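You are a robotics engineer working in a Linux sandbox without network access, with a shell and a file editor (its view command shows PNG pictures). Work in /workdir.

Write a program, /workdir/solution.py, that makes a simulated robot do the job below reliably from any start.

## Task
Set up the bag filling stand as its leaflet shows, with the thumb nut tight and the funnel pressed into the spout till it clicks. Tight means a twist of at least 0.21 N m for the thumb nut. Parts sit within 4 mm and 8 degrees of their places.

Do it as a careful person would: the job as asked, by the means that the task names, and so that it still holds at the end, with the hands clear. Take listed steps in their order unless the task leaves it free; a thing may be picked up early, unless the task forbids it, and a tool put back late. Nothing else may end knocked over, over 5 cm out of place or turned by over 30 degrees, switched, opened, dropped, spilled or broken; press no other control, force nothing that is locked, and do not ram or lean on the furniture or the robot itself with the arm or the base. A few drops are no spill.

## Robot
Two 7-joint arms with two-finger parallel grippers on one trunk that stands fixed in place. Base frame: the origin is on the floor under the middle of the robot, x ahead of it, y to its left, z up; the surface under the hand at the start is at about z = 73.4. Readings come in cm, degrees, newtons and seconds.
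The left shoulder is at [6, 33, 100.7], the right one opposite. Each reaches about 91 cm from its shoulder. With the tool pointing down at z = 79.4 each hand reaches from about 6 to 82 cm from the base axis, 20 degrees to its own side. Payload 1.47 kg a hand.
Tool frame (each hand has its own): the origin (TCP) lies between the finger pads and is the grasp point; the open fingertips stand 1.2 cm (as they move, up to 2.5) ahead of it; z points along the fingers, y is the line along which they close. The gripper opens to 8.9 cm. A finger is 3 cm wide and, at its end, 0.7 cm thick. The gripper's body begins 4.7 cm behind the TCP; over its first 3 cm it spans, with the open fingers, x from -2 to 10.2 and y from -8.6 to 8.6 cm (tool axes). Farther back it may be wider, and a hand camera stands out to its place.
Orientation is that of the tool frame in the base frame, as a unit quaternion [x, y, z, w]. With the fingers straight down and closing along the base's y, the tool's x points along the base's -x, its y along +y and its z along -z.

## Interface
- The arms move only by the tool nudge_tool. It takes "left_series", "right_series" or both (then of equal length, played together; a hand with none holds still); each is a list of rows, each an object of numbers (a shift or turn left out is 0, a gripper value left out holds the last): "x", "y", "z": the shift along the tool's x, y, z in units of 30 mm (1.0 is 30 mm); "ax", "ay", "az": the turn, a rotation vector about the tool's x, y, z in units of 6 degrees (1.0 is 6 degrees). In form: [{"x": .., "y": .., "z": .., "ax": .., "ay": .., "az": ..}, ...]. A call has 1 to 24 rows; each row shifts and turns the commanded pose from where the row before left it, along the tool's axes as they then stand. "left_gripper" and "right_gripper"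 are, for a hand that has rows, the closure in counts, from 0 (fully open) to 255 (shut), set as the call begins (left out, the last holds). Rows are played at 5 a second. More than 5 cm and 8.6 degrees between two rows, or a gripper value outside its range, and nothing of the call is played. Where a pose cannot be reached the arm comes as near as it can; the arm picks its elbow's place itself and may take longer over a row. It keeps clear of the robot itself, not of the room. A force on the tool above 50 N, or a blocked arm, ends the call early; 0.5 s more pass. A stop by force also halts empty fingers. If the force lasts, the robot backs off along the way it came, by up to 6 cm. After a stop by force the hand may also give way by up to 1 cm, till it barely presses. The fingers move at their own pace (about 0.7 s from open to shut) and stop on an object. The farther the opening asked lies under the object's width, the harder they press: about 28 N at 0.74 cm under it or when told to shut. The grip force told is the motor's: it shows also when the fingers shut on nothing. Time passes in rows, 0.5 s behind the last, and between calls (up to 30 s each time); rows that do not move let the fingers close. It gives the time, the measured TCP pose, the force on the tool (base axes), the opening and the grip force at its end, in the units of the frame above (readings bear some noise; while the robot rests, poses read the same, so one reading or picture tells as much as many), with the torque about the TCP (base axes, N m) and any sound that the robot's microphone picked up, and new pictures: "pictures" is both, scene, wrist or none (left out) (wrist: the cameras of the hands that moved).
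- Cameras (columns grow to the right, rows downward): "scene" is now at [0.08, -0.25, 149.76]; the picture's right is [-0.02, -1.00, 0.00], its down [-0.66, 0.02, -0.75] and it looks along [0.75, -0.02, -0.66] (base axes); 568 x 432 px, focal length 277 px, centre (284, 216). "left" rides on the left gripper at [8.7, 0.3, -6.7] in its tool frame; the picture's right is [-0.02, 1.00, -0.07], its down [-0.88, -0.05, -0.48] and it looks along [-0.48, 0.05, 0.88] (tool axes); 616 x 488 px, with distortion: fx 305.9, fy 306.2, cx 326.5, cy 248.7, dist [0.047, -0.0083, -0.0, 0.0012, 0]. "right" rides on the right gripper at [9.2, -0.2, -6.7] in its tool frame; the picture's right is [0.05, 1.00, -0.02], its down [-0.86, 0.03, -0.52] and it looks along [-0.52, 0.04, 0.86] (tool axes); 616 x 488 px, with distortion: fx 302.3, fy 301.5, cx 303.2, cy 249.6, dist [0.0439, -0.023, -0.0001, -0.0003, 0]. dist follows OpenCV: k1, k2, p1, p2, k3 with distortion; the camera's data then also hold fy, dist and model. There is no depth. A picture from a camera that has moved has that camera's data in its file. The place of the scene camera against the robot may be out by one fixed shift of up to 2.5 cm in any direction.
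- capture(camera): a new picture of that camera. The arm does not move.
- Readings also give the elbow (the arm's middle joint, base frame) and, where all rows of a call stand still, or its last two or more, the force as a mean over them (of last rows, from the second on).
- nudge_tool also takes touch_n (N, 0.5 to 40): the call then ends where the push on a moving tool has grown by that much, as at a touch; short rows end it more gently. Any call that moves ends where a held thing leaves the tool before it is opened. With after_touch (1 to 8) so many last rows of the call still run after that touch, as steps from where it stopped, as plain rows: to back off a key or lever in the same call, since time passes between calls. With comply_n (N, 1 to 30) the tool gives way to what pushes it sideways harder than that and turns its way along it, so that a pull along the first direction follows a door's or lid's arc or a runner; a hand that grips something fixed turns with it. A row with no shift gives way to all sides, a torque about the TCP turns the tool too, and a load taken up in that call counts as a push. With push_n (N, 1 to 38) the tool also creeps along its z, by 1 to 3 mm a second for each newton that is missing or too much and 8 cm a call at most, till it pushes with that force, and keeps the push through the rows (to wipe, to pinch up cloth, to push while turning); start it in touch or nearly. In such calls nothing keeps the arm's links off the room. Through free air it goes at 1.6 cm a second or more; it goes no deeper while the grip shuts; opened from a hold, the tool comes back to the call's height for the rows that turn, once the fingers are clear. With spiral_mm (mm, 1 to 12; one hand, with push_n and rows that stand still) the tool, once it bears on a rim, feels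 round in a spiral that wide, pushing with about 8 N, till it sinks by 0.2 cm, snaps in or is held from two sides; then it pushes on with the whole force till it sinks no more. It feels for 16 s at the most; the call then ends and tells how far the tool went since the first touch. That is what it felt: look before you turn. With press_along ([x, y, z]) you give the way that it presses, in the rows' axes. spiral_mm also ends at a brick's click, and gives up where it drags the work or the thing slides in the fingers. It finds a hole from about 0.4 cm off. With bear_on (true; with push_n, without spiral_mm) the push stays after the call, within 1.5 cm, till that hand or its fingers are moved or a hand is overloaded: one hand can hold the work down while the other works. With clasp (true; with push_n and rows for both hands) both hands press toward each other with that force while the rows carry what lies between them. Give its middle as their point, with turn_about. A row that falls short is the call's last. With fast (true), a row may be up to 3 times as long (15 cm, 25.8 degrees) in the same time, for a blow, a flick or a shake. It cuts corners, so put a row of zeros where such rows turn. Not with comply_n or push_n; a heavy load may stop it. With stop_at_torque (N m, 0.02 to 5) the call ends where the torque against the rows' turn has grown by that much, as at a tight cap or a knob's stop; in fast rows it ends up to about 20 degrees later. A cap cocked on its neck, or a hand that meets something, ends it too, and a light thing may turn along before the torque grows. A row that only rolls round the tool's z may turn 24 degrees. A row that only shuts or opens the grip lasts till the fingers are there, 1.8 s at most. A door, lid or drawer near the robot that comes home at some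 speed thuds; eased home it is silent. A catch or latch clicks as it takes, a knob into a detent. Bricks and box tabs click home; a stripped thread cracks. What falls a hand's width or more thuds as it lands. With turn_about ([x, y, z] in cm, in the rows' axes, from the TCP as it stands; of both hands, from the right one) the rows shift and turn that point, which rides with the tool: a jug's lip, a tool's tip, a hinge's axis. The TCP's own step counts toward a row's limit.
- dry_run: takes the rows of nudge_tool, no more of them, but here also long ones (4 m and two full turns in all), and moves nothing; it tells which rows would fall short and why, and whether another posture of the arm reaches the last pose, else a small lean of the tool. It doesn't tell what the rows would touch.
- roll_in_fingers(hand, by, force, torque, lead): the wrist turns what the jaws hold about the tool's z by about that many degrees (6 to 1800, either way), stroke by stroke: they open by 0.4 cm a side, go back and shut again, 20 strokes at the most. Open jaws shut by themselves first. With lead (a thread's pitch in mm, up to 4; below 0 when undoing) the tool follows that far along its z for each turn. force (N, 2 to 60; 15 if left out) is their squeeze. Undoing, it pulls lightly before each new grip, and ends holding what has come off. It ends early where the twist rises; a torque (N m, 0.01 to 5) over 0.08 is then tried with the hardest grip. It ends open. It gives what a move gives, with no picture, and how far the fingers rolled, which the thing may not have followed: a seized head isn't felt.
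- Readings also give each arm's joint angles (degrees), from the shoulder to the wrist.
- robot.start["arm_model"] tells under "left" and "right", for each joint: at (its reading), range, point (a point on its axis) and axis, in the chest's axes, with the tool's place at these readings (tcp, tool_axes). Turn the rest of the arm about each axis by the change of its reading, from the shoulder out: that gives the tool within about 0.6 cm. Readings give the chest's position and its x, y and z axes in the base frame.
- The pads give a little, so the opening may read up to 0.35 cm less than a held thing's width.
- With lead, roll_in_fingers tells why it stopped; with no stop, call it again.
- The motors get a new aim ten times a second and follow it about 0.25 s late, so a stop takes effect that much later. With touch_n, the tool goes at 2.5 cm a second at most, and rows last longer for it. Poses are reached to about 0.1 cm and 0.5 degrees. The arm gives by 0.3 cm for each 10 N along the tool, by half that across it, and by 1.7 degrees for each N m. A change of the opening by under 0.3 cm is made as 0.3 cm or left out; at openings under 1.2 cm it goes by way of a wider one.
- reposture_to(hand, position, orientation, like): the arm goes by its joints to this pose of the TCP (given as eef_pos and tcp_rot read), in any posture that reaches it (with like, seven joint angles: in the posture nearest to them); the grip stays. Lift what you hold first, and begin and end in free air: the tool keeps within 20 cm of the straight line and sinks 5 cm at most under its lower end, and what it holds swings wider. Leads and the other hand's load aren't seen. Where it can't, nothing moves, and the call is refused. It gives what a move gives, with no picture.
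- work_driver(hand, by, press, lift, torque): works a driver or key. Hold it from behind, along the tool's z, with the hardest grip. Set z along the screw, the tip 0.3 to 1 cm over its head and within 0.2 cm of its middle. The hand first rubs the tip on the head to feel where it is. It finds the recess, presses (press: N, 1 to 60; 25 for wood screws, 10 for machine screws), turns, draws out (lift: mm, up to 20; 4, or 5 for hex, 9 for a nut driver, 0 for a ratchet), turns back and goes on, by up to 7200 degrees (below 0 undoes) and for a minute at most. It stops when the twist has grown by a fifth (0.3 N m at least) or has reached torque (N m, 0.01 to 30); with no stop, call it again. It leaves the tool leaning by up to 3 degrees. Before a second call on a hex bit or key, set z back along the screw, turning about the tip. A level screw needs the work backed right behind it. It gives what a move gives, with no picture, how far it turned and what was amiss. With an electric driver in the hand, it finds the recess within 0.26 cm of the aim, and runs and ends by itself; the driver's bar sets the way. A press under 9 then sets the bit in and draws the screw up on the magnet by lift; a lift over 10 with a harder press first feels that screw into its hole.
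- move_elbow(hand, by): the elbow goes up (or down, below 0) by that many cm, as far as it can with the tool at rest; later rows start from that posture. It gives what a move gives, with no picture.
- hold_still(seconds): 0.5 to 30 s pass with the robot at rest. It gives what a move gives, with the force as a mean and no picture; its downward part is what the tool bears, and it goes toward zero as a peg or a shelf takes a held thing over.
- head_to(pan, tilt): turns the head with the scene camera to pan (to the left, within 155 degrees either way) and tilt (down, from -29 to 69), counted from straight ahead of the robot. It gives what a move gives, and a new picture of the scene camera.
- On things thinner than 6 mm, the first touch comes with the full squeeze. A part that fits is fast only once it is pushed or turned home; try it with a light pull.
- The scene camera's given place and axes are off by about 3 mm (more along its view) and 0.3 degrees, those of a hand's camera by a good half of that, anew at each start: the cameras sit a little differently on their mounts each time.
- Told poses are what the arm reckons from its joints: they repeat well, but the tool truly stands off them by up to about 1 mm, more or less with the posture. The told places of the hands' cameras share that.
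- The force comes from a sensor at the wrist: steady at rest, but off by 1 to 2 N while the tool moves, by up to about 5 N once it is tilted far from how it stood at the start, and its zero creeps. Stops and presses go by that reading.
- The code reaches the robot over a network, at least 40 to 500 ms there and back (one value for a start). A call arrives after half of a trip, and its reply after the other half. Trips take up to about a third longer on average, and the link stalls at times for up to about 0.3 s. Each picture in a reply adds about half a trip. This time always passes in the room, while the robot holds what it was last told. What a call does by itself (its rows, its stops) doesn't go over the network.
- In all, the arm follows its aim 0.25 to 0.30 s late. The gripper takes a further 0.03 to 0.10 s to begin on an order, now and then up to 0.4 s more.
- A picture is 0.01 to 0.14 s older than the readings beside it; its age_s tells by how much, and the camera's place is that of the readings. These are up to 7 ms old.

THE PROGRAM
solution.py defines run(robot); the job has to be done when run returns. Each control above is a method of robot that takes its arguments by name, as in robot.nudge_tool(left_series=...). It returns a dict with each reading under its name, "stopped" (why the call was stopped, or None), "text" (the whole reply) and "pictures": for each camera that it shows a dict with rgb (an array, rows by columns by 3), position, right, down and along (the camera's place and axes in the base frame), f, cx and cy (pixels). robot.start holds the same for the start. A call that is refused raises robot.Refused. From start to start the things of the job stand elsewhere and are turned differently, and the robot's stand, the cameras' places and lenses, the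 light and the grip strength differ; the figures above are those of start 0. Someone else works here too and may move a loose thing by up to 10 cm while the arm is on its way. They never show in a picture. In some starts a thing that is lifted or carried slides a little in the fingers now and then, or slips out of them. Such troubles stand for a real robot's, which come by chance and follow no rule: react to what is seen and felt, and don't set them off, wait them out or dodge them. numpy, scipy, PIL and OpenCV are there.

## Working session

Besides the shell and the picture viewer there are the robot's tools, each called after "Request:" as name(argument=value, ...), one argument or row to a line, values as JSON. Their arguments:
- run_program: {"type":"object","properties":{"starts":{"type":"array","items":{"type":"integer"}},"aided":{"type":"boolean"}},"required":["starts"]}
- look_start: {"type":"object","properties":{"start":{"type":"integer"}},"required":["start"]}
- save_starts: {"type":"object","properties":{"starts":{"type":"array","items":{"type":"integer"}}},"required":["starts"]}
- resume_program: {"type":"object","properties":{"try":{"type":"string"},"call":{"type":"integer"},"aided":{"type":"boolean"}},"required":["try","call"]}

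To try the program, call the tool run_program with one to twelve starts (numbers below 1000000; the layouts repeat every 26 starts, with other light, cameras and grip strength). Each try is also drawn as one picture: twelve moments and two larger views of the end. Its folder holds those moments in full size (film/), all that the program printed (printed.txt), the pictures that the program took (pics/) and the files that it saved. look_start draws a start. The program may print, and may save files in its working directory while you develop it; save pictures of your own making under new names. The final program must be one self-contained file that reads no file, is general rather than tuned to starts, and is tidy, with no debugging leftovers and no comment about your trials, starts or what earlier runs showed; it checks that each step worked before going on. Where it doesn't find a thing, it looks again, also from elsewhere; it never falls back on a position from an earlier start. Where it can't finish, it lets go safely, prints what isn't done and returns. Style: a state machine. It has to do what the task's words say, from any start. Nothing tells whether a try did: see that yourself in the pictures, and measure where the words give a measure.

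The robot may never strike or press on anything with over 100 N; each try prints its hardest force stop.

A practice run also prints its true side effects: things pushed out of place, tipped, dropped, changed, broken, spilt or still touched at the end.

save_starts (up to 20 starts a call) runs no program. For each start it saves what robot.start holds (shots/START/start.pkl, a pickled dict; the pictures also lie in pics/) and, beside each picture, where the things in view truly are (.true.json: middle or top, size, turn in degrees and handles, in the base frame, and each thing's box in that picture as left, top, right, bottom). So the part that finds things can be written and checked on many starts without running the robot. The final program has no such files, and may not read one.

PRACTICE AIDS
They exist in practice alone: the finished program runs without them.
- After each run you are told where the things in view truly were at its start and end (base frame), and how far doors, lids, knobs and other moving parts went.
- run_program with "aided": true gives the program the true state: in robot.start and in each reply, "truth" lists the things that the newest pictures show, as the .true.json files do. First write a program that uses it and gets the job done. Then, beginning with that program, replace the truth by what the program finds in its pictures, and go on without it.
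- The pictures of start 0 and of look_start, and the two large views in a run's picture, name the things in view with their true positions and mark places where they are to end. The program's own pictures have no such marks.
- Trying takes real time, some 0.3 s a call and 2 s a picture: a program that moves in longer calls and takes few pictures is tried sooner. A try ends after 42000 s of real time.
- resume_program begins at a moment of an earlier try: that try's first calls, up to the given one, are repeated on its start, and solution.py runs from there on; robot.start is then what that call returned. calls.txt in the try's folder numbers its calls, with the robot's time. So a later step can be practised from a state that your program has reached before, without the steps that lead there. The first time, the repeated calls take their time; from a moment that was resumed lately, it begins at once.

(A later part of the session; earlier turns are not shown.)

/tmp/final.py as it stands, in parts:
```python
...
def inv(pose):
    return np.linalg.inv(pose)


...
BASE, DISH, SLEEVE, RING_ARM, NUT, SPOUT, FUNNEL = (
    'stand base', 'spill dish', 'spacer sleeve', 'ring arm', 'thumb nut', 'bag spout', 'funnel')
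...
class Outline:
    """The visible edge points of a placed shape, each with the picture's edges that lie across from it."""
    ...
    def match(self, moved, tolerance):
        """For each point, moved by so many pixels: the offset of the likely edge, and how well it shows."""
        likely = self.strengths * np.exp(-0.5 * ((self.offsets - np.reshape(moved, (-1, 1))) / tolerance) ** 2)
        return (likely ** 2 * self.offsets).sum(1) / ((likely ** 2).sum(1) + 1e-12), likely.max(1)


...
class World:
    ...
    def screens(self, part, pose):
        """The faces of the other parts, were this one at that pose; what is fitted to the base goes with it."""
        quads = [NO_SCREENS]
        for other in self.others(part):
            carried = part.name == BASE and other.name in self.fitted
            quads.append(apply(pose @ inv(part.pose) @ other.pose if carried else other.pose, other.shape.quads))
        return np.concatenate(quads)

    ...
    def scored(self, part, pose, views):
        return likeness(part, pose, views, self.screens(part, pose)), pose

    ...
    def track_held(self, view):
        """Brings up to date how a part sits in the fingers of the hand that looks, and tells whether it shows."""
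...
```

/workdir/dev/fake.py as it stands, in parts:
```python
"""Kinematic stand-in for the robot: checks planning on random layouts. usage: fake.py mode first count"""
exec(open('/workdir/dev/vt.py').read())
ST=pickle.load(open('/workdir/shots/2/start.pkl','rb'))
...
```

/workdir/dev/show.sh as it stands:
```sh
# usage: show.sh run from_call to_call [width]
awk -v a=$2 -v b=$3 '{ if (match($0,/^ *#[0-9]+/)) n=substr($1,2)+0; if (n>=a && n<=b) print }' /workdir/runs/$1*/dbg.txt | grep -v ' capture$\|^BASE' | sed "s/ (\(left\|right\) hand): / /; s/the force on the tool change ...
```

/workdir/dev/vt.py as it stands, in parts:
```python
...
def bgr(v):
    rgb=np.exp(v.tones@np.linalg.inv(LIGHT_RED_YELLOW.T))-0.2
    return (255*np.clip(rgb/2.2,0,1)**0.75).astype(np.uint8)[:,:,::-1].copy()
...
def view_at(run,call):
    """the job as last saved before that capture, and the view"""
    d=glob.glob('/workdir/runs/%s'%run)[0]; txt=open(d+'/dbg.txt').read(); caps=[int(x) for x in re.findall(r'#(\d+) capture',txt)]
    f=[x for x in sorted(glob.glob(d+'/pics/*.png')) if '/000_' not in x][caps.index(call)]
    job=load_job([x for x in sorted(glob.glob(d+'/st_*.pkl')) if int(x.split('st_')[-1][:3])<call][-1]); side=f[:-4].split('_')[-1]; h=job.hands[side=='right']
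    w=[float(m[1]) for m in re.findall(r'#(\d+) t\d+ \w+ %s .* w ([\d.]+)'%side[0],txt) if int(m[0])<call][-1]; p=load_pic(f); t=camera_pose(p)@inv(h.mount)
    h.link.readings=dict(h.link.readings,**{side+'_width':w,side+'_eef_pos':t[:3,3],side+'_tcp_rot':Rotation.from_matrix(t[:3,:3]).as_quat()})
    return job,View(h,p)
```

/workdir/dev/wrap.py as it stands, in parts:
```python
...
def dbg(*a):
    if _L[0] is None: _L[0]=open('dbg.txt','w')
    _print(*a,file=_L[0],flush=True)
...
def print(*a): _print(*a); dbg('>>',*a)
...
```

Request:
run_program(
  starts=[6,26,27,29,30,31,33,34,35,36],
  aided=true,
)

```text
start 6: the program ran to its end; ended at 877 s after 449 calls; force stops 0; side effects: none; picture: runs/021_start6/film.png
truly, at the start (base frame, cm): spill dish middle [80.1, 4.1, 73.5], turned -70.0 degrees; spacer sleeve middle [67.1, -6.8, 78.7], turned -83.0 degrees; ring arm middle [63.1, 7.6, 73.0], turned 169.0 degrees; bag spout middle [55.4, -31.0, 75.4], turned -57.0 degrees; thumb nut middle [74.9, -33.8, 72.9], turned -145.0 degrees; filling funnel middle [50.3, -12.4, 76.1], turned -158.0 degrees; funnel rest middle [64.1, -37.5, 73.7], turned -75.0 degrees; filling stand base middle [66.1, -20.3, 80.8], turned -127.0 degrees; burnt bar middle [50.1, -55.2, 73.8], turned -65.0 degrees; bar rest middle [50.1, -55.2, 72.8], turned -65.0 degrees; terminal nut middle [64.0, -63.4, 79.8], turned -101.0 degrees; filling stand leaflet middle [90.4, -26.5, 84.5], turned -101.0 degrees
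truly, at the end (base frame, cm): spill dish middle [64.4, -19.0, 74.7], turned -107.0 degrees; spacer sleeve middle [70.7, -23.7, 80.0], turned -49.0 degrees; ring arm middle [67.0, -21.0, 87.2], turned -128.0 degrees; bag spout middle [64.3, -18.9, 86.4], turned 153.0 degrees; filling funnel middle [64.3, -18.9, 92.0], turned -155.0 degrees; burnt bar middle [50.1, -55.2, 73.8], turned -65.0 degrees; bar rest middle [50.1, -55.2, 72.8], turned -65.0 degrees; terminal nut middle [64.0, -63.4, 79.8], turned -101.0 degrees; new bar middle [62.2, -72.5, 78.6], turned -101.0 degrees; terminal nut middle [60.4, -81.6, 79.8], turned -101.0 degrees; scrap tray middle [44.7, -85.3, 73.3], turned -82.0 degrees; bag sealer middle [61.3, -75.7, 77.6], turned -101.0 degrees
truly, parts that move: sealer press arm turns from 0 (shut) to 100 (open) degrees: 100 at the start, 100 to 100 on the way, 100 at the end
The stand base is found.
The spill dish is in its place.
The spacer sleeve is in its place.
The ring arm is in its place.
The thumb nut is in its place.
The thumb nut is tight at 0.34 N m.
Setback: the bag spout has slipped out of the fingers.
Setback: the bag spout is not in sight.
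Setback: the bag spout is not where it was.
The bag spout is in its place.
The funnel is in its place.
The funnel has clicked into the spout.
The bag filling stand is set up.

start 26: the program ran to its end; ended at 461 s after 258 calls; force stops 0; side effects: none; picture: runs/021_start26/film.png
truly, at the start (base frame, cm): spill dish middle [65.5, 15.8, 74.7], turned 63.0 degrees; spacer sleeve middle [69.5, 5.2, 79.9], turned -119.0 degrees; ring arm middle [53.0, 7.8, 74.2], turned 168.0 degrees; bag spout middle [52.0, -21.5, 76.6], turned 6.0 degrees; thumb nut middle [49.9, -12.7, 74.1], turned 109.0 degrees; filling funnel middle [70.2, -33.0, 77.2], turned -30.0 degrees; filling stand base middle [63.4, -5.7, 81.9], turned -114.0 degrees; burnt bar middle [55.8, -45.4, 75.1], turned -117.0 degrees; bar rest middle [55.8, -45.4, 74.0], turned -117.0 degrees
truly, at the end (base frame, cm): spill dish middle [61.3, -4.7, 75.9], turned 56.0 degrees; spacer sleeve middle [68.5, -7.9, 81.1], turned -84.0 degrees; ring arm middle [64.4, -6.1, 88.3], turned -115.0 degrees; bag spout middle [61.2, -4.8, 87.4], turned -2.0 degrees; thumb nut middle [68.5, -7.9, 89.8], turned -101.0 degrees; filling funnel middle [61.2, -4.8, 93.1], turned -20.0 degrees; burnt bar middle [55.8, -45.4, 75.1], turned -117.0 degrees; bar rest middle [55.8, -45.4, 74.0], turned -117.0 degrees; scrap tray middle [59.5, -73.4, 74.5], turned -75.0 degrees
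The stand base is found.
The spill dish is in its place.
The spacer sleeve is in its place.
The ring arm is in its place.
The thumb nut is in its place.
The thumb nut is tight at 0.34 N m.
The bag spout is in its place.
The funnel is in its place.
The funnel has clicked into the spout.
The bag filling stand is set up.

start 27: the program ran to its end; ended at 587 s after 331 calls; force stops 0; side effects: none; picture: runs/021_start27/film.png
truly, at the start (base frame, cm): spill dish middle [73.3, 7.0, 74.6], turned -69.0 degrees; spacer sleeve middle [65.1, -2.7, 79.9], turned -89.0 degrees; ring arm middle [47.3, -10.4, 74.1], turned -76.0 degrees; bag spout middle [60.2, 8.6, 76.5], turned 0.0 degrees; thumb nut middle [50.0, 1.2, 74.1], turned -86.0 degrees; filling funnel middle [58.9, -34.1, 76.5], turned -13.0 degrees; funnel rest middle [64.6, -25.8, 74.8], turned -97.0 degrees; filling stand base middle [65.5, -12.3, 81.9], turned -93.0 degrees; burnt bar middle [45.4, -48.2, 74.9], turned -47.0 degrees; bar rest middle [45.4, -48.2, 73.9], turned -47.0 degrees
truly, at the end (base frame, cm): spill dish middle [63.2, -12.3, 75.8], turned -14.0 degrees; spacer sleeve middle [71.1, -12.8, 81.1], turned -105.0 degrees; ring arm middle [66.6, -12.3, 88.4], turned -95.0 degrees; bag spout middle [63.1, -12.0, 87.5], turned 11.0 degrees; filling funnel middle [63.1, -12.0, 93.2], turned 81.0 degrees; burnt bar middle [45.4, -48.2, 74.9], turned -47.0 degrees; bar rest middle [45.4, -48.2, 73.9], turned -47.0 degrees; terminal nut middle [62.8, -56.4, 81.5], turned -97.0 degrees; new bar middle [61.6, -66.3, 80.2], turned -97.0 degrees; sealer press arm middle [59.2, -86.4, 99.0], turned to 100.0 degrees (shut 0.0, open 100.0); terminal nut middle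 [60.5, -76.2, 81.5], turned -97.0 degrees; scrap tray middle [49.1, -79.5, 74.4], turned -93.0 degrees; bag sealer middle [60.9, -69.8, 79.1], turned -97.0 degrees
truly, parts that move: sealer press arm turns from 0 (shut) to 100 (open) degrees: 100 at the start, 100 to 100 on the way, 100 at the end
The stand base is found.
The spill dish is in its place.
The spacer sleeve is in its place.
The ring arm is in its place.
The thumb nut is in its place.
The thumb nut is tight at 0.34 N m.
Setback: the bag spout has slipped out of the fingers.
The bag spout is in its place.
The funnel is in its place.
The funnel has clicked into the spout.
The bag filling stand is set up.

start 29: the program crashed; ended at 562 s after 320 calls; force stops 0; side effects: none; picture: runs/021_start29/film.png
truly, at the start (base frame, cm): spill dish middle [70.6, 23.4, 74.5], turned 179.0 degrees; spacer sleeve middle [53.5, 20.1, 79.7], turned -108.0 degrees; ring arm middle [66.1, 36.8, 74.0], turned 137.0 degrees; bag spout middle [44.8, -0.5, 76.4], turned -52.0 degrees; thumb nut middle [49.6, -10.0, 74.0], turned 30.0 degrees; filling funnel middle [61.4, -10.6, 76.4], turned 102.0 degrees; filling stand base middle [62.0, 7.6, 81.8], turned -95.0 degrees
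truly, at the end (base frame, cm): spill dish middle [59.7, 7.9, 75.7], turned 157.0 degrees; spacer sleeve middle [67.6, 7.3, 81.0], turned -99.0 degrees; ring arm middle [63.1, 7.5, 88.2], turned -94.0 degrees; bag spout middle [59.7, 7.8, 87.3], turned -79.0 degrees; thumb nut middle [67.6, 7.2, 89.7], turned -172.0 degrees; filling funnel middle [59.7, 7.8, 93.0], turned 89.0 degrees; sealer press arm middle [69.4, -69.3, 98.1], turned to 100.0 degrees (shut 0.0, open 100.0); scrap tray middle [55.7, -65.1, 74.3], turned -92.0 degrees; filling stand base middle [62.0, 7.6, 81.8], turned -95.0 degrees; burnt bar middle [54.2, -37.7, 74.9], turned -119.0 degrees; bar rest middle [54.2, -37.7, 73.8], turned -119.0 degrees; terminal nut middle [68.6, -59.4, 81.1], turned -85.0 degrees; new bar middle [67.7, -49.7, 79.9], turned -85.0 degrees; terminal nut middle [66.9, -40.0, 81.1], turned -85.0 degrees; bag sealer middle [67.7, -53.2, 78.9], turned -85.0 degrees
truly, parts that move: sealer press arm turns from 0 (shut) to 100 (open) degrees: 100 at the start, 100 to 100 on the way, 100 at the end
The stand base is found.
The spill dish is in its place.
The spacer sleeve is in its place.
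The ring arm is in its place.
The thumb nut is in its place.
The thumb nut is tight at 0.34 N m.
Setback: the bag spout has slipped out of the fingers.
The bag spout is in its place.
The funnel is in its place.
The funnel has clicked into the spout.
Setback: the spill dish is no longer in its place.
Setback: the left hand was stopped on its way.
Traceback (most recent call last):
  File "solution.py", line 1729, in run
    try: job.run(getattr(job,first))
         ~~~~~~~^^^^^^^^^^^^^^^^^^^^
  File "solution.py", line 1278, in run
    state = state()
  File "solution.py", line 1725, in g
    return f()
  File "solution.py", line 1417, in choose
    self.plan = plan_transfer(world, self.hands, self.part, self.failed_takes)
                ~~~~~~~~~~~~~^^^^^^^^^^^^^^^^^^^^^^^^^^^^^^^^^^^^^^^^^^^^^^^^^
  File "solution.py", line 1708, in plan_transfer
    t=time.time(); p=_pt(*a); dbg('  plan',a[2].name,'%.1f'%p.cost,p.hand.side,'pitch %.0f'%angle_between(p.hold.pose[:3,2],-Z),'yaw/lean',*yaw_and_lean(p.take),'staged' if p.target is not None else '','%.1fs'%(time.time()-t)); return p
                                                                   ^^^^^^^^^^^
AttributeError: 'NoneType' object has no attribute 'side'

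start 30: the program ran to its end; ended at 565 s after 245 calls; force stops 0; side effects: none; picture: runs/021_start30/film.png
truly, at the start (base frame, cm): spill dish middle [52.6, 34.7, 75.2], turned -90.0 degrees; spacer sleeve middle [63.2, 28.8, 80.4], turned -99.0 degrees; ring arm middle [44.2, 20.6, 74.7], turned 80.0 degrees; bag spout middle [68.9, 32.0, 77.1], turned 85.0 degrees; thumb nut middle [54.9, -8.8, 74.7], turned -64.0 degrees; filling funnel middle [50.2, 5.8, 77.7], turned -111.0 degrees; burnt bar middle [55.6, -26.8, 75.6], turned -130.0 degrees
truly, at the end (base frame, cm): spill dish middle [63.8, 14.1, 76.4], turned -92.0 degrees; spacer sleeve middle [71.8, 13.7, 81.6], turned -104.0 degrees; ring arm middle [42.0, 22.3, 74.7], turned -93.0 degrees; bag spout middle [68.9, 32.0, 77.1], turned 85.0 degrees; thumb nut middle [54.9, -8.8, 74.7], turned -64.0 degrees; filling funnel middle [50.2, 5.8, 77.7], turned -111.0 degrees; sealer press arm middle [72.4, -61.3, 98.4], turned to 100.0 degrees (shut 0.0, open 100.0); scrap tray middle [62.8, -58.7, 75.0], turned -85.0 degrees
truly, parts that move: sealer press arm turns from 0 (shut) to 100 (open) degrees: 100 at the start, 100 to 100 on the way, 100 at the end
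The stand base is found.
The spill dish is in its place.
The spacer sleeve is in its place.
Setback: the fingers did not close on the ring arm.
Setback: the stand is not where it was.
Setback: the stand is not where it was.
Setback: the stand is not where it was.
Setback: the stand is not where it was.
Setback: the stand is not where it was.
Setback: the stand is not where it was.
Setback: the stand is not where it was.
Setback: the stand is not where it was.
Not done: the ring arm is not in its place; the thumb nut is not in its place; the bag spout is not in its place; the funnel is not in its place; the thumb nut is not tight; the funnel has not clicked.

start 31: the program ran to its end; ended at 706 s after 410 calls; force stops 0; side effects: none; picture: runs/021_start31/film.png
truly, at the start (base frame, cm): spill dish middle [62.8, 36.5, 74.7], turned 37.0 degrees; spacer sleeve middle [54.1, 24.9, 79.8], turned -111.0 degrees; ring arm middle [50.2, 34.1, 74.2], turned -157.0 degrees; bag spout middle [53.3, 10.6, 76.5], turned 160.0 degrees; thumb nut middle [65.4, 28.8, 74.1], turned 147.0 degrees; filling funnel middle [57.7, -3.7, 77.2], turned -72.0 degrees; terminal nut middle [67.1, -24.5, 81.8], turned -75.0 degrees; burnt bar middle [56.1, -20.2, 75.1], turned -127.0 degrees; funnel rest middle [69.9, -5.3, 74.8], turned -126.0 degrees; bar rest middle [56.1, -20.2, 74.0], turned -127.0 degrees; filling stand base middle [67.9, 11.3, 81.8], turned -100.0 degrees; new bar middle [69.9, -34.4, 80.5], turned -75.0 degrees
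truly, at the end (base frame, cm): spill dish middle [65.8, 11.8, 75.9], turned 12.0 degrees; spacer sleeve middle [73.4, 10.6, 81.0], turned -107.0 degrees; ring arm middle [69.0, 11.3, 88.1], turned -100.0 degrees; bag spout middle [65.6, 11.9, 87.2], turned -165.0 degrees; thumb nut middle [73.4, 10.6, 89.5], turned -105.0 degrees; filling funnel middle [65.6, 11.9, 92.8], turned -83.0 degrees; scrap tray middle [61.5, -54.0, 74.5], turned -84.0 degrees; sealer press arm middle [75.4, -54.5, 99.8], turned to 100.0 degrees (shut 0.0, open 100.0)
truly, parts that move: sealer press arm turns from 0 (shut) to 100 (open) degrees: 100 at the start, 100 to 100 on the way, 100 at the end
The stand base is found.
The spill dish is in its place.
The spacer sleeve is in its place.
Setback: the ring arm has slipped out of the fingers.
Setback: the ring arm has slipped out of the fingers.
The ring arm is in its place.
The thumb nut is in its place.
The thumb nut is tight at 0.34 N m.
The bag spout is in its place.
The funnel is in its place.
The funnel has clicked into the spout.
The bag filling stand is set up.

start 33: the program ran to its end; ended at 611 s after 351 calls; force stops 0; side effects: none; picture: runs/021_start33/film.png
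truly, at the start (base frame, cm): spill dish middle [63.9, 15.3, 73.8], turned -14.0 degrees; spacer sleeve middle [52.0, -4.9, 79.0], turned -125.0 degrees; ring arm middle [49.5, -22.5, 73.4], turned 173.0 degrees; bag spout middle [71.6, 5.0, 75.7], turned -80.0 degrees; thumb nut middle [45.5, -10.8, 73.3], turned -26.0 degrees; filling funnel middle [67.4, -28.5, 76.4], turned 11.0 degrees; terminal nut middle [66.0, -49.0, 81.4], turned -90.0 degrees; burnt bar middle [52.7, -44.1, 74.4], turned -125.0 degrees; funnel rest middle [74.5, -29.2, 74.0], turned -124.0 degrees; filling stand base middle [66.3, -9.7, 81.0], turned -51.0 degrees; bar rest middle [52.7, -44.1, 73.2], turned -125.0 degrees; new bar middle [66.0, -59.7, 80.0], turned -90.0 degrees; filling stand leaflet middle [92.2, -8.5, 85.3], turned -91.0 degrees; bag sealer middle [65.7, -63.6, 78.8], turned -90.0 degrees
truly, at the end (base frame, cm): spill dish middle [64.6, -11.0, 75.1], turned -48.0 degrees; spacer sleeve middle [70.7, -6.2, 80.2], turned -120.0 degrees; ring arm middle [67.2, -9.0, 87.4], turned -52.0 degrees; bag spout middle [64.5, -11.0, 86.5], turned -92.0 degrees; thumb nut middle [70.6, -6.2, 88.8], turned 149.0 degrees; filling funnel middle [64.5, -11.0, 92.1], turned 49.0 degrees; burnt bar middle [52.7, -44.1, 74.4], turned -125.0 degrees; bar rest middle [52.7, -44.1, 73.2], turned -125.0 degrees; terminal nut middle [66.0, -49.0, 81.4], turned -90.0 degrees; new bar middle [66.0, -59.7, 80.0], turned -90.0 degrees; sealer press arm middle [66.0, -81.5, 100.2], turned to 100.0 degrees (shut 0.0, open 100.0); terminal nut middle [66.0, -70.4, 81.4], turned -90.0 degrees; bag sealer middle [65.7, -63.6, 78.8], turned -90.0 degrees; scrap tray middle [52.5, -80.7,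 73.7], turned -83.0 degrees
truly, parts that move: sealer press arm turns from 0 (shut) to 100 (open) degrees: 100 at the start, 100 to 100 on the way, 100 at the end
The stand base is found.
The spill dish is in its place.
The spacer sleeve is in its place.
The ring arm is in its place.
The thumb nut is in its place.
The thumb nut is tight at 0.33 N m.
The bag spout is in its place.
The funnel is in its place.
The funnel has clicked into the spout.
The bag filling stand is set up.

start 34: the program ran to its end; ended at 589 s after 335 calls; force stops 0; side effects: none; picture: runs/021_start34/film.png
truly, at the start (base frame, cm): spill dish middle [70.2, 34.3, 74.1], turned 27.0 degrees; spacer sleeve middle [64.2, 26.4, 79.5], turned -58.0 degrees; ring arm middle [57.3, 9.4, 73.6], turned 38.0 degrees; bag spout middle [59.7, 36.3, 76.1], turned -51.0 degrees; thumb nut middle [42.0, 17.5, 73.6], turned 139.0 degrees; filling funnel middle [72.4, -4.3, 76.8], turned 34.0 degrees; burnt bar middle [58.3, -23.0, 74.5], turned -73.0 degrees; bar rest middle [58.3, -23.0, 73.4], turned -73.0 degrees; funnel rest middle [69.3, 1.2, 74.3], turned -116.0 degrees; filling stand base middle [69.2, 16.9, 81.6], turned -64.0 degrees; terminal nut middle [78.1, -22.9, 81.0], turned -83.0 degrees
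truly, at the end (base frame, cm): spill dish middle [67.1, 16.3, 75.4], turned 110.0 degrees; spacer sleeve middle [74.7, 19.6, 80.7], turned -33.0 degrees; ring arm middle [70.3, 17.7, 88.2], turned -67.0 degrees; bag spout middle [67.0, 16.4, 87.3], turned -26.0 degrees; thumb nut middle [74.6, 19.6, 89.7], turned -56.0 degrees; filling funnel middle [67.0, 16.4, 93.1], turned 70.0 degrees; scrap tray middle [64.8, -56.3, 73.9], turned -30.0 degrees
truly, parts that move: sealer press arm turns from 0 (shut) to 100 (open) degrees: 100 at the start, 100 to 100 on the way, 100 at the end
The stand base is found.
The spill dish is in its place.
The spacer sleeve is in its place.
The ring arm is in its place.
The thumb nut is in its place.
The thumb nut is tight at 0.36 N m.
The bag spout is in its place.
The funnel is in its place.
The funnel has clicked into the spout.
The bag filling stand is set up.

start 35: the program ran to its end; ended at 750 s after 410 calls; force stops 0; side effects: none; picture: runs/021_start35/film.png
truly, at the start (base frame, cm): spill dish middle [65.0, 5.6, 74.8], turned -74.0 degrees; spacer sleeve middle [73.5, -5.3, 80.2], turned -99.0 degrees; ring arm middle [64.5, -9.8, 74.4], turned 89.0 degrees; bag spout middle [54.6, 1.2, 76.8], turned 18.0 degrees; thumb nut middle [54.9, -19.0, 74.3], turned 27.0 degrees; filling funnel middle [62.4, -40.0, 77.5], turned -84.0 degrees; filling stand base middle [69.1, -23.7, 82.3], turned -103.0 degrees; burnt bar middle [51.0, -52.7, 75.2], turned -90.0 degrees; bar rest middle [51.0, -52.7, 74.1], turned -90.0 degrees; funnel rest middle [67.3, -48.2, 75.0], turned -104.0 degrees; terminal nut middle [61.1, -59.7, 81.9], turned -101.0 degrees
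truly, at the end (base frame, cm): spill dish middle [66.8, -23.2, 76.1], turned -116.0 degrees; ring arm middle [70.2, -23.9, 88.8], turned -104.0 degrees; bag spout middle [66.7, -23.1, 87.9], turned -64.0 degrees; thumb nut middle [74.6, -25.0, 90.3], turned -53.0 degrees; filling funnel middle [66.7, -23.1, 93.7], turned -42.0 degrees; burnt bar middle [51.0, -52.7, 75.2], turned -90.0 degrees; bar rest middle [51.0, -52.7, 74.1], turned -90.0 degrees; terminal nut middle [61.1, -59.7, 81.9], turned -101.0 degrees; new bar middle [59.1, -69.7, 80.6], turned -101.0 degrees; terminal nut middle [57.1, -79.7, 81.9], turned -101.0 degrees; bag sealer middle [58.1, -73.3, 79.5], turned -101.0 degrees; scrap tray middle [42.7, -86.9, 74.7], turned -103.0 degrees
truly, parts that move: sealer press arm turns from 0 (shut) to 100 (open) degrees: 100 at the start, 100 to 100 on the way, 100 at the end
The stand base is found.
The spill dish is in its place.
The spacer sleeve is in its place.
Setback: the ring arm has slipped out of the fingers.
The ring arm is in its place.
The thumb nut is in its place.
The thumb nut is tight at 0.36 N m.
Setback: the fingers met something on their way to the bag spout.
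Setback: the bag spout has slipped out of the fingers.
The bag spout is in its place.
The funnel is in its place.
The funnel has clicked into the spout.
The bag filling stand is set up.

start 36: the program ran to its end; ended at 602 s after 368 calls; force stops 0; side effects: none; picture: runs/021_start36/film.png
truly, at the start (base frame, cm): spill dish middle [72.3, 17.8, 74.4], turned -62.0 degrees; spacer sleeve middle [66.9, 6.5, 79.6], turned -139.0 degrees; ring arm middle [48.7, -21.3, 73.9], turned 44.0 degrees; bag spout middle [38.6, 4.1, 76.3], turned -35.0 degrees; thumb nut middle [37.7, -2.5, 73.9], turned 133.0 degrees; filling funnel middle [40.7, -10.1, 77.0], turned 84.0 degrees; funnel rest middle [63.9, -26.8, 74.6], turned 130.0 degrees; filling stand base middle [66.1, -6.2, 81.7], turned -100.0 degrees; burnt bar middle [49.7, -51.5, 74.8], turned -138.0 degrees; bar rest middle [49.7, -51.5, 73.8], turned -138.0 degrees; terminal nut middle [66.1, -50.0, 81.0], turned -93.0 degrees
truly, at the end (base frame, cm): spill dish middle [64.4, -7.0, 75.6], turned -36.0 degrees; spacer sleeve middle [72.3, -7.4, 80.9], turned -158.0 degrees; ring arm middle [67.8, -7.3, 88.1], turned -94.0 degrees; bag spout middle [64.4, -7.1, 87.2], turned -56.0 degrees; filling funnel middle [64.4, -7.1, 92.9], turned 52.0 degrees; burnt bar middle [49.7, -51.5, 74.8], turned -138.0 degrees; bar rest middle [49.7, -51.5, 73.8], turned -138.0 degrees; sealer press arm middle [64.6, -79.2, 97.9], turned to 100.0 degrees (shut 0.0, open 100.0); new bar middle [65.6, -59.7, 79.8], turned -93.0 degrees; terminal nut middle [66.1, -50.0, 81.0], turned -93.0 degrees; scrap tray middle [49.2, -78.5, 74.3], turned -47.0 degrees; terminal nut middle [65.1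, -69.3, 81.0], turned -93.0 degrees; bag sealer middle [65.1, -63.1, 78.8], turned -93.0 degrees
truly, parts that move: sealer press arm turns from 0 (shut) to 100 (open) degrees: 100 at the start, 100 to 100 on the way, 100 at the end
The stand base is found.
The spill dish is in its place.
The spacer sleeve is in its place.
The ring arm is in its place.
The thumb nut is in its place.
The thumb nut is tight at 0.34 N m.
The bag spout is in its place.
The funnel is in its place.
The funnel has clicked into the spout.
The bag filling stand is set up.
```

```bash
cd /workdir && for s in 6 27 29 31 35; do echo == $s; grep -v '^BASE' runs/021_start$s/dbg.txt | grep -B7 'slipped' | grep -v 'capture$' | cut -c1-330; done
```

```text
== 6
    #230 t457 move r rows5 {'touch_n': 4} [55.42, -31.01, 79.61] F [-0.4, 0.7, 0.3] T [-0.1, -0.09, 0.01] w 6.67 0.0 
    #231 t458 set_opening r rows1 {'right_gripper': 255} [55.41, -31.0, 79.64] F [-0.44, 0.71, 0.22] T [-0.1, -0.1, 0.01] w 4.52 28.0 
    #232 t460 move r rows4 {'touch_n': 8} [55.43, -30.93, 82.6] F [0.1, 0.6, -0.3] T [-0.09, -0.02, 0.0] w 4.52 28.0 
STATE carry call 232 real 806
  held 0.57 d [-0.06 -0.01 -0.  ] [-0.12 -0.35  0.02] bag spout err [-0.05  0.05  0.03] tilt 0.7/0 0.2s
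    #234 t463 travel r rows9 {} [56.89, -29.22, 91.91] F [0.3, -0.3, 0.5] T [0.01, -0.01, 0.0] w 3.48 0.1 {'stopped': '4 (right hand): the held thing left the tool; the commanded pose is now the measured one'} q [  8  10  -3 112   0  57   5]
>> Setback: the bag spout has slipped out of the fingers.
== 27
    #248 t440 move r rows6 {'touch_n': 4} [60.14, 8.64, 80.76] F [0.0, 0.0, 0.0] T [-0.02, 0.0, 0.01] w 6.55 0.1 
    #249 t442 set_opening r rows1 {'right_gripper': 255} [60.15, 8.66, 80.91] F [-0.42, -0.16, 0.84] T [-0.06, 0.01, 0.02] w 4.56 28.1 
    #250 t444 move r rows4 {'touch_n': 8} [60.2, 8.63, 83.92] F [-0.2, 0.0, -0.8] T [-0.01, -0.03, 0.0] w 4.56 27.6 
STATE carry call 250 real 760
  held 0.59 d [0.01 0.   0.04] [-0.04  0.2   0.  ] bag spout err [-0.   -0.02 -0.02] tilt 0.1/0 0.2s
    #252 t446 travel r rows12 {} [60.61, 4.69, 93.08] F [-0.1, -0.1, -0.6] T [0.0, 0.0, 0.01] w 0.0 23.2 {'stopped': '5 (right hand): the held thing left the tool; the commanded pose is now the measured one'} q [ 22  34  17  79 -13  58  21]
>> Setback: the bag spout has slipped out of the fingers.
== 29
    #211 t392 travel l rows4 {'left_gripper': 66} [44.87, -0.42, 85.49] F [0.1, 0.1, -0.3] T [-0.01, 0.02, -0.01] w 6.6 0.1  q [ 24  16  17 116  -6  48   0]
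  track True bag spout like 0.57 bag spout err [-0.04  0.06 -0.09] tilt 0.0/0 0.0s
STATE take call 212 real 691
    #213 t395 move l rows6 {'touch_n': 4} [44.72, -0.46, 80.51] F [0.2, 0.0, 0.0] T [0.0, 0.03, 0.01] w 6.6 0.1 
    #214 t397 set_opening l rows1 {'left_gripper': 255} [44.7, -0.42, 80.5] F [0.04, 0.28, -0.2] T [-0.04, -0.01, -0.01] w 4.56 28.4 
    #215 t399 move l rows4 {'touch_n': 8} [44.74, -0.48, 83.54] F [0.3, -0.1, -0.2] T [0.01, 0.04, -0.01] w 1.6 3.2 {'stopped': '4 (left hand): the held thing left the tool; the commanded pose is now the measured one'}
>> Setback: the bag spout has slipped out of the fingers.
== 31
    #98 t215 move l rows1 {} [51.84, 30.14, 76.31] F [0.1, -0.2, -0.3] T [0.05, 0.01, -0.01] w 4.97 0.1 
    #99 t216 set_opening l rows1 {'left_gripper': 255} [51.84, 30.16, 76.32] F [0.26, -0.22, -0.11] T [0.02, 0.01, -0.01] w 2.99 27.9 
    #100 t218 move l rows4 {'touch_n': 8} [51.79, 30.14, 79.38] F [0.6, 0.0, -0.5] T [-0.02, 0.07, -0.02] w 2.99 27.7 
STATE carry call 100 real 493
  held 0.60 d [-0.03  0.03 -0.02] [-0.01 -0.9  -0.09] ring arm err [-0.04  0.04  0.04] tilt 0.8/0 yaw -156.9/-157.0 0.2s
    #102 t221 travel l rows12 {} [59.3, 23.23, 85.84] F [0.1, 0.0, -0.3] T [0.02, 0.02, 0.0] w 0.0 22.2 {'stopped': '5 (left hand): the held thing left the tool; the commanded pose is now the measured one'} q [-14  18  24 117  -2  39 -37]
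>> Setback: the ring arm has slipped out of the fingers.
--
    #115 t243 travel l rows4 {'left_gripper': 111} [53.96, 27.83, 81.19] F [0.5, 0.1, 0.0] T [0.01, 0.08, -0.01] w 4.97 0.0  q [  1  13   2 130  14  30 -65]
  track True ring arm like 0.63 ring arm err [-0.06  0.04 -0.09] tilt 0.0/0 yaw -147.6/-148.0 0.1s
STATE take call 116 real 517
    #117 t247 move l rows5 {'touch_n': 4} [54.42, 27.1, 76.37] F [0.4, 0.0, 0.2] T [0.02, 0.05, 0.0] w 4.97 0.1 
    #118 t248 set_opening l rows1 {'left_gripper': 255} [54.4, 27.1, 76.38] F [0.39, 0.17, 0.42] T [-0.01, 0.13, -0.01] w 2.99 28.2 
    #119 t250 move l rows4 {'touch_n': 8} [54.39, 27.08, 79.37] F [0.0, 0.0, 0.0] T [0.03, 0.01, 0.0] w 0.0 22.7 {'stopped': '4 (left hand): the held thing left the tool; the commanded pose is now the measured one'}
>> Setback: the ring arm has slipped out of the fingers.
== 35
    #109 t243 travel r rows4 {'right_gripper': 107} [46.34, -11.83, 81.43] F [0.3, 0.2, 0.5] T [-0.03, 0.05, 0.0] w 5.12 0.0  q [ 19   8   9 137 -17  27  56]
  track True ring arm like 0.61 ring arm err [-0.07  0.01 -0.1 ] tilt 0.0/0 yaw -103.0/-103.0 0.1s
STATE take call 110 real 459
    #111 t246 move r rows6 {'touch_n': 4} [47.09, -11.94, 76.49] F [0.2, 0.3, 0.5] T [-0.05, 0.04, -0.01] w 5.12 0.0 
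    #112 t248 set_opening r rows1 {'right_gripper': 255} [47.08, -11.94, 76.49] F [0.25, 0.31, 0.56] T [-0.03, 0.04, -0.01] w 3.12 27.9 
    #113 t250 move r rows4 {'touch_n': 8} [47.08, -12.01, 79.5] F [0.3, 0.4, 0.4] T [-0.06, 0.05, -0.01] w 0.0 21.5 {'stopped': '4 (right hand): the held thing left the tool; the commanded pose is now the measured one'}
>> Setback: the ring arm has slipped out of the fingers.
--
    #327 t607 move r rows5 {'touch_n': 4} [50.15, 3.98, 80.96] F [0.1, 0.9, 0.0] T [-0.13, 0.01, 0.0] w 6.68 0.0 
    #328 t609 set_opening r rows1 {'right_gripper': 255} [50.16, 4.04, 81.01] F [0.1, 0.95, 0.04] T [-0.15, 0.0, 0.0] w 4.68 27.9 
    #329 t611 move r rows4 {'touch_n': 8} [50.16, 4.01, 83.99] F [0.0, 1.1, -0.8] T [-0.18, 0.01, 0.0] w 4.68 27.8 
STATE carry call 329 real 922
  held 0.58 d [-0.06  0.01  0.05] [-0.04 -0.34  0.01] bag spout err [-0.07 -0.06 -0.05] tilt 0.4/0 0.2s
    #331 t614 travel r rows12 {} [57.01, -7.04, 91.15] F [0.1, 0.4, -0.1] T [-0.11, 0.01, 0.0] w 0.76 3.1 {'stopped': '6 (right hand): the held thing left the tool; the commanded pose is now the measured one'} q [31 22 -4 97  2 60  3]
>> Setback: the bag spout has slipped out of the fingers.
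```

```bash
cd /workdir && grep -n 'Setback' runs/021_start30/dbg.txt | head -3; sh dev/show.sh 021_start30 88 140 210
```

```text
234:>> Setback: the fingers did not close on the ring arm.
292:>> Setback: the stand is not where it was.
333:>> Setback: the stand is not where it was.
#88 t197 travel l rows10 {g: 0} [69.62 13.23 93.64] F [0.5 0.3 -0.4] T [-0.04 0.05 -0.01] w 8.88 0.1  q [ 10  29  10  86 -12  50 -37]
track_stand True stand base like 0.63 stand base err [-0.03 -0.03 -0.05] tilt 0.0/0 yaw -93.3/-93.0 0.1s
seated True spacer sleeve like 0.74 spacer sleeve err [-0.06 -0.1  -0.02] tilt 0.1/0 0.0s offset [ 0.1  -0.05  0.05]
>> The spacer sleeve is in its place.
STATE choose call 89 real 447
plan ring arm 0.2 right pitch 0 yaw/lean 134.62371027636965 [ 0. -0.  0.] staged 0.1s
STATE approach call 89 real 447
#90 t202 travel l rows18 {} [34.03 57.07 104.52] F [0.1 0.6 -0.9] T [-0.1 0.0 0.0] w 8.88 0.1  q [-21 -22 -15 125  -5  76 -35]
#91 t204 travel r rows0 REPOSTURE [34.13 -57.02 104.74] F [0.4 0.0 0.0] T [0.0 0.06 0.01] w 8.88 0.2  q [-38 -21  -1 124   0  76 -39]
#92 t209 travel r rows23 {g: 46} [47.4 19.92 88.23] F [-0.1 -0.1 -0.3] T [0.02 -0.01 0.02] w 7.28 0.1  q [ 31  51  37  62 -30  74 -69]
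track True ring arm like 0.62 ring arm err [ 0.03 -0.   -0.02] tilt 0.0/0 yaw 79.7/80.0 0.1s
#94 t212 travel r rows0 REPOSTURE [47.4 19.93 88.24] F [0.3 0.0 -0.2] T [0.0 0.04 0.01] w 7.28 0.1  q [ 52  46   0  63   0  70 -83]
#95 t213 travel r rows4 {g: 46} [47.56 19.96 81.36] F [0.3 0.0 0.0] T [0.01 0.04 0.01] w 7.28 0.0  q [ 51  50   0  68   0  61 -83]
track True ring arm like 0.64 ring arm err [ 0.04 -0.02 -0.02] tilt 0.0/0 yaw 79.8/80.0 0.1s
STATE take call 96 real 460
#97 t216 move r rows5 {'touch_n': 4} [47.49 20.0 76.42] F [0.1 0.1 -0.1] T [-0.02 0.0 0.01] w 7.28 0.0 
#98 t218 set_opening r rows1 {g: 255} [47.5 20.02 76.45] F [0.18 0.0 0.07] T [-0.01 0.05 0.01] w 0.0 20.5 
>> Setback: the fingers did not close on the ring arm.
STATE recover call 98 real 463
#99 t219 set_opening r rows1 {g: 212} [47.53 20.01 76.48] F [0.38 0.19 0.61] T [-0.02 0.02 0.02] w 1.47 0.1 
#100 t221 move r rows6 {} [47.5 20.03 81.39] F [0.4 0.1 -0.2] T [-0.01 0.07 0.01] w 1.47 0.1 
STATE choose call 100 real 465
plan ring arm 0.3 right pitch 0 yaw/lean 169.8329198315032 [ 0. -0.  0.] staged 0.2s
STATE approach call 100 real 466
#101 t224 travel r rows7 {g: 110} [39.86 21.37 88.64] F [0.1 0.0 0.0] T [0.0 0.02 0.01] w 5.09 0.1  q [  53   37    7   77   -4   65 -108]
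locate True ring arm like 0.64 ring arm err [ 0.03 -0.03 -0.02] tilt 0.0/0 yaw 79.2/79.0 0.6s
track True ring arm like 0.64 ring arm err [ 0.03 -0.03 -0.02] tilt 0.0/0 yaw 79.2/79.0 0.7s
STATE choose call 102 real 469
plan ring arm 8.3 right pitch 40 yaw/lean 169.18584898357184 [ 7.5  39.29 -0.  ]  0.0s
STATE approach call 102 real 469
#103 t228 travel r rows7 {g: 110} [38.03 21.98 87.89] F [0.5 -0.3 -0.4] T [0.04 0.1 0.01] w 5.09 0.1  q [  39   63   20   41   17   96 -118]
track True ring arm like 0.62 ring arm err [ 0.03 -0.04 -0.02] tilt 0.0/0 yaw 79.2/79.0 0.1s
#105 t230 travel r rows4 {g: 110} [38.15 22.19 80.86] F [0.4 -0.6 -0.5] T [0.09 0.11 -0.03] w 5.09 0.0  q [  39   67   19   45   16   89 -121]
track True ring arm like 0.63 ring arm err [ 0.03 -0.04 -0.02] tilt 0.0/0 yaw 79.1/79.0 0.1s
STATE take call 106 real 474
#107 t233 move r rows5 {'touch_n': 4} [35.1 22.78 77.05] F [0.4 -0.4 -0.4] T [0.05 0.09 -0.01] w 5.09 0.0 
#108 t235 set_opening r rows1 {g: 255} [35.09 22.81 77.06] F [0.42 -0.45 -0.52] T [0.07 0.13 -0.02] w 3.04 27.5 
#109 t237 move r rows4 {'touch_n': 8} [35.05 22.75 80.05] F [0.2 -0.5 -0.9] T [0.07 0.1 -0.02] w 3.04 28.3 
STATE carry call 109 real 480
held 0.62 d [0.06 0.03 0.09] [ 0.24 -0.65 -0.3 ] ring arm err [-0.03 -0.01  0.01] tilt 0.6/0 yaw 79.2/79.0 0.2s
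#111 t243 travel r rows24 {} [61.67 16.24 94.01] F [0.5 0.0 -0.5] T [0.01 0.05 0.0] w 3.04 27.8  q [ 57  51 -23  53   4  62   1]
#112 t246 travel r rows9 {} [70.97 13.91 98.91] F [0.2 -0.2 -0.2] T [0.03 0.02 0.01] w 3.04 28.0  q [ 60  58 -40  49   5  49  45]
STATE align call 112 real 489
held 0.60 d [-0.06  0.    0.07] [ 1.01 -1.13  0.72] ring arm err [ 0.   -0.01  0.01] tilt 1.4/1 yaw -93.1/-93.0 0.2s
track_stand True stand base like 0.00 stand base err [ 0.04  0.   -0.05] tilt 0.0/0 yaw -93.2/-93.0 0.1s
#114 t248 move r rows5 {} [70.92 13.76 94.74] F [0.5 -0.1 -0.2] T [0.01 0.07 0.0] w 3.04 28.2 
#115 t249 move r rows1 {} [71.02 13.84 94.92] F [0.2 -0.2 -0.2] T [0.03 0.02 0.01] w 3.04 27.9 
#116 t250 move r rows1 {} [70.94 13.79 94.78] F [0.2 -0.3 -0.2] T [0.04 0.03 0.02] w 3.04 27.5 
held 0.60 d [-0.02  0.01  0.03] [-0.04  0.    0.13] ring arm err [ 0.04 -0.   -0.05] tilt 0.7/3 yaw -93.2/-93.0 0.2s
track_stand False stand base like 0.00 stand base err [ 0.06 -0.03 -0.05] tilt 0.0/0 yaw -93.2/-93.0 0.1s
>> Setback: the stand is not where it was.
STATE recover call 117 real 496
STATE choose call 117 real 496
STATE search call 117 real 496
#118 t256 travel r rows24 {} [33.63 -56.88 104.62] F [0.4 -0.1 -0.3] T [0.02 0.04 0.01] w 3.04 27.7  q [ 46 -58 -54 121 -44  99   2]
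#119 t260 travel l rows16 {g: 0} [60.93 14.09 103.62] F [1.4 0.0 0.3] T [0.0 0.2 0.01] w 8.88 0.1  q [ -7   0  29 117 -21  33  36]
#121 t262 travel l rows0 REPOSTURE [60.93 14.09 103.61] F [1.4 0.1 0.3] T [-0.01 0.2 0.01] w 8.88 0.1  q [ -7   0  29 117 -21  33  36]
#122 t264 travel l rows5 {g: 0} [54.77 7.98 103.77] F [1.4 -0.1 0.0] T [0.01 0.17 0.01] w 8.88 0.1  q [ -3  -6  34 122 -21  36  45]
#124 t266 travel l rows0 REPOSTURE [54.79 8.02 103.72] F [1.4 -0.3 0.1] T [0.05 0.18 0.04] w 8.88 0.1  q [ 35  -5  -3 121 -28  37  50]
#125 t268 travel l rows4 {g: 0} [54.73 13.96 103.86] F [1.6 -0.6 0.1] T [0.07 0.2 0.04] w 8.88 0.0  q [ 32 -10  -7 128 -25  34  42]
locate True stand base like 0.85 stand base err [-0.04 -0.03 -0.05] tilt 0.0/0 yaw -93.2/-93.0 4.6s
STATE choose call 126 real 519
STATE carry call 126 real 519
held 0.59 d [-0.04  0.    0.02] [-0.11 -0.1  -0.65] ring arm err [-0.11 -0.1  -0.05] tilt 42.1/40 yaw -89.1/-90.0 0.2s
#128 t277 travel l rows15 {} [34.06 57.08 104.62] F [0.0 0.6 0.0] T [-0.1 -0.02 -0.01] w 8.88 0.1  q [ 20 -35 -46 124 -25  82 -17]
#129 t283 travel r rows24 {} [70.8 13.85 98.71] F [0.5 -0.1 -0.4] T [0.01 0.04 0.0] w 3.04 28.1  q [ 61  58 -43  50   6  48  46]
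STATE align call 129 real 533
held 0.56 d [ 0.01 -0.01  0.02] [ 0.17 -0.21  0.69] ring arm err [ 0.06 -0.07 -0.2 ] tilt 0.7/2 yaw -93.6/-94.0 0.2s
track_stand True stand base like 0.00 stand base err [ 0.02 -0.04 -0.05] tilt 0.0/0 yaw -93.4/-93.0 0.1s
#131 t285 move r rows4 {} [70.88 13.73 94.93] F [0.4 -0.1 -0.3] T [0.02 0.03 -0.01] w 3.04 28.6 
held 0.60 d [-0.01  0.01  0.01] [0.06 0.32 0.29] ring arm err [-0.02 -0.03 -0.17] tilt 0.7/2 yaw -93.3/-93.0 0.2s
track_stand False stand base like 0.00 stand base err [ 0.06 -0.05 -0.05] tilt 0.0/0 yaw -93.1/-93.0 0.1s
>> Setback: the stand is not where it was.
STATE recover call 132 real 538
STATE choose call 132 real 538
STATE search call 132 real 538
#133 t291 travel r rows24 {} [33.91 -56.86 105.1] F [0.5 -0.2 -0.6] T [0.04 0.06 0.0] w 3.04 28.1  q [ 48 -59 -54 120 -45 100   3]
#134 t294 travel l rows0 REPOSTURE [34.11 56.99 104.6] F [0.0 0.6 0.3] T [-0.1 0.0 0.0] w 8.88 0.1  q [-38 -21  -1 125   0  75 -40]
#135 t298 travel l rows16 {g: 0} [60.66 13.92 97.71] F [1.4 -0.2 0.0] T [0.03 0.16 0.03] w 8.88 0.2  q [-30   6  52 122 -36  27  49]
#137 t300 travel l rows0 REPOSTURE [60.68 13.91 97.69] F [1.3 0.1 0.0] T [-0.02 0.15 0.0] w 8.88 0.1  q [ 26   3  -6 123 -26  24  42]
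#138 t302 travel l rows5 {g: 0} [54.72 8.03 97.8] F [1.1 -0.2 0.4] T [0.03 0.15 0.02] w 8.88 0.0  q [ 31  -1  -1 127 -35  28  58]
#140 t304 travel l rows4 {g: 0} [54.8 14.02 97.84] F [1.6 -0.5 0.2] T [0.07 0.21 0.04] w 8.88 0.0  q [ 28  -6  -5 133 -31  25  48]
```

```bash
cd /workdir && sh dev/show.sh 021_start29 306 325 260 | head -40
```

```text
#306 t546 travel l rows4 {g: 0} [50.97 7.62 103.83] F [0.7 0.1 -0.5] T [-0.03 0.09 0.0] w 8.84 0.1  q [ 46 -10 -10 126 -32  40  56]
locate False spill dish like 0.39 spill dish err [-0.09  0.04  0.06] tilt 2.0/0 0.5s
#308 t548 travel l rows5 {g: 0} [62.0 7.59 103.74] F [0.1 0.1 -0.3] T [-0.04 0.02 0.0] w 8.84 0.0  q [ 41   7 -14 108 -21  37  42]
#310 t550 travel l rows5 {g: 0} [55.92 1.65 103.84] F [0.3 -0.1 -0.6] T [-0.02 0.04 0.02] w 8.84 0.1  q [ 47   3 -10 111 -29  41  55]
#312 t552 travel l rows4 {g: 0} [55.98 7.66 103.78] F [0.3 -0.2 -0.3] T [-0.01 0.06 0.01] w 8.84 0.0  q [ 44  -2 -13 119 -28  38  49]
locate False spill dish like 0.00 spill dish err [-0.09  0.04  0.06] tilt 2.0/0 0.7s
#314 t556 travel l rows10 {g: 0} [61.9 33.75 103.85] F [0.4 -0.1 -0.3] T [-0.01 0.07 0.01] w 8.84 0.0  q [ 38  -7 -38 124  -8  28   4]
#316 t558 travel l rows0 REPOSTURE [61.95 33.71 103.83] F [0.2 0.0 -0.6] T [-0.02 0.03 0.01] w 8.84 0.0  q [  0  -5  -1 124   0  28  -1]
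#317 t560 travel l rows5 {g: 0} [55.88 27.68 103.84] F [0.3 0.1 -0.4] T [-0.04 0.06 0.01] w 8.84 0.1  q [  2 -16   4 135  -5  28  10]
#319 t561 travel l rows4 {g: 0} [56.0 33.63 103.79] F [0.2 0.0 -0.7] T [-0.01 0.04 0.01] w 8.84 0.1  q [  2 -16  -2 136   0  28   0]
locate True spill dish like 0.55 spill dish err [ 0.03 -0.11 -0.07] tilt 3.4/0 1.2s
STATE choose call 320 real 900
Traceback (most recent call last):
File "solution.py" line 1729 in run
try: job.run(getattr(job,first))
~~~~~~~^^^^^^^^^^^^^^^^^^^^
File "solution.py" line 1278 in run
state = state()
File "solution.py" line 1725 in g
return f()
File "solution.py" line 1417 in choose
self.plan = plan_transfer(world self.hands self.part self.failed_takes)
~~~~~~~~~~~~~^^^^^^^^^^^^^^^^^^^^^^^^^^^^^^^^^^^^^^^^^^^^^^^^^
File "solution.py" line 1708 in plan_transfer
t=time.time(); p=_pt(*a); dbg('  plan',a[2].name,'%.1f'%p.cost,p.hand.side,'pitch %.0f'%angle_between(p.hold.pose[:3,2],-Z),'yaw/lean',*yaw_and_lean(p.take),'staged' if p.target is not None else '','%.1fs'%(time.time()-t)); return p
^^^^^^^^^^^
AttributeError: 'NoneType' object has no attribute 'side'
```

```bash
cd /workdir && grep -v '^BASE' runs/021_start29/dbg.txt | grep -A16 'STATE check_stand' | cut -c1-330; cat > /tmp/t1.py <<'E'
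exec(open('/workdir/dev/vt.py').read())
def full(job,v,names):
    im=bgr(v); w=job.world
    for n in names:
        p=w.parts[n]; o=Outline(v,p.shape,inv(v.pose)@p.pose,w.screens(p,p.pose),3); print(n,'share %.2f len %.0f like %.2f'%(o.share,o.weights.sum(),w.scored(p,p.pose,[v])[0]))
        for q,s in zip(o.pixels,o.match(0,1.0)[1]): cv2.circle(im,(int(q[0]*8),int(q[1]*8)),6,(0,int(255*s),int(255*(1-s))),-1,cv2.LINE_AA,3)
    return im
job,v=view_at('021_start30',117); job.world.track_held(v); job.world.track_held(v); a=full(job,v,job.world.fitted)
txt=open('runs/021_start29/dbg.txt').read(); seg=txt[txt.index('STATE check_stand'):]; caps=[int(x) for x in re.findall(r'#(\d+) capture',seg)[:2]]
ims=[a]
for c in caps:
    job,v=view_at('021_start29',c); ims.append(full(job,v,[DISH]))
cv2.imwrite('/workdir/dev/m.png',np.hstack(ims))
E
python3 /tmp/t1.py; sed -n 2,7p /tmp/t1.py >> dev/vt.py
```

```text
STATE check_stand call 287 real 850
    #288 t521 travel l rows6 {'left_gripper': 0} [56.18, 7.12, 106.39] F [0.3, 0.0, -0.3] T [0.01, 0.05, 0.0] w 8.84 0.0  q [ 45   6 -16  97  -6  63  -8]
    #289 capture
    #290 t524 travel l rows12 {'left_gripper': 0} [55.76, 9.32, 106.22] F [0.3, -0.2, -0.5] T [0.02, 0.04, 0.01] w 8.84 0.0  q [ 46   3 -18 101  -6  61  70]
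    #291 capture
  track_stand True stand base like 0.52 stand base err [-0.06  0.16 -0.12] tilt 0.0/0 yaw -95.4/-95.0 0.3s
  seated True funnel like 0.62 funnel err [0.04 0.04 0.  ] tilt 0.6/0 0.1s offset [-0.04  0.02  0.09]
  seated False spill dish like 0.29 spill dish err [-0.09  0.04  0.06] tilt 2.0/0 0.1s offset [ 0.01 -0.01  0.13]
>> Setback: the spill dish is no longer in its place.
STATE recover call 291 real 857
    #292 t526 set_opening l rows1 {'left_gripper': 0} [55.77, 9.31, 106.21] F [0.25, 0.02, -0.49] T [0.0, 0.05, 0.0] w 8.84 0.1 
    #293 t528 move l rows5 {} [54.44, 9.25, 111.08] F [0.4, 0.2, -0.5] T [-0.04, 0.07, -0.01] w 8.84 0.1 
STATE choose call 293 real 858
STATE search call 293 real 858
    #294 t532 travel l rows12 {'left_gripper': 0} [57.07, 7.61, 97.92] F [-13.5, 9.7, 41.5] T [0.95, 0.05, 0.16] w 9.08 2.9  q [ 45   2 -16 123 -35  28  58]
>> Setback: the left hand was stopped on its way.
STATE recover call 294 real 862
stand base share 0.16 len 324 like 0.00
spill dish share 0.19 len 313 like 0.00
spacer sleeve share 0.10 len 58 like 0.00
spill dish share 0.11 len 86 like 0.00
spill dish share 0.29 len 218 like 0.32
```

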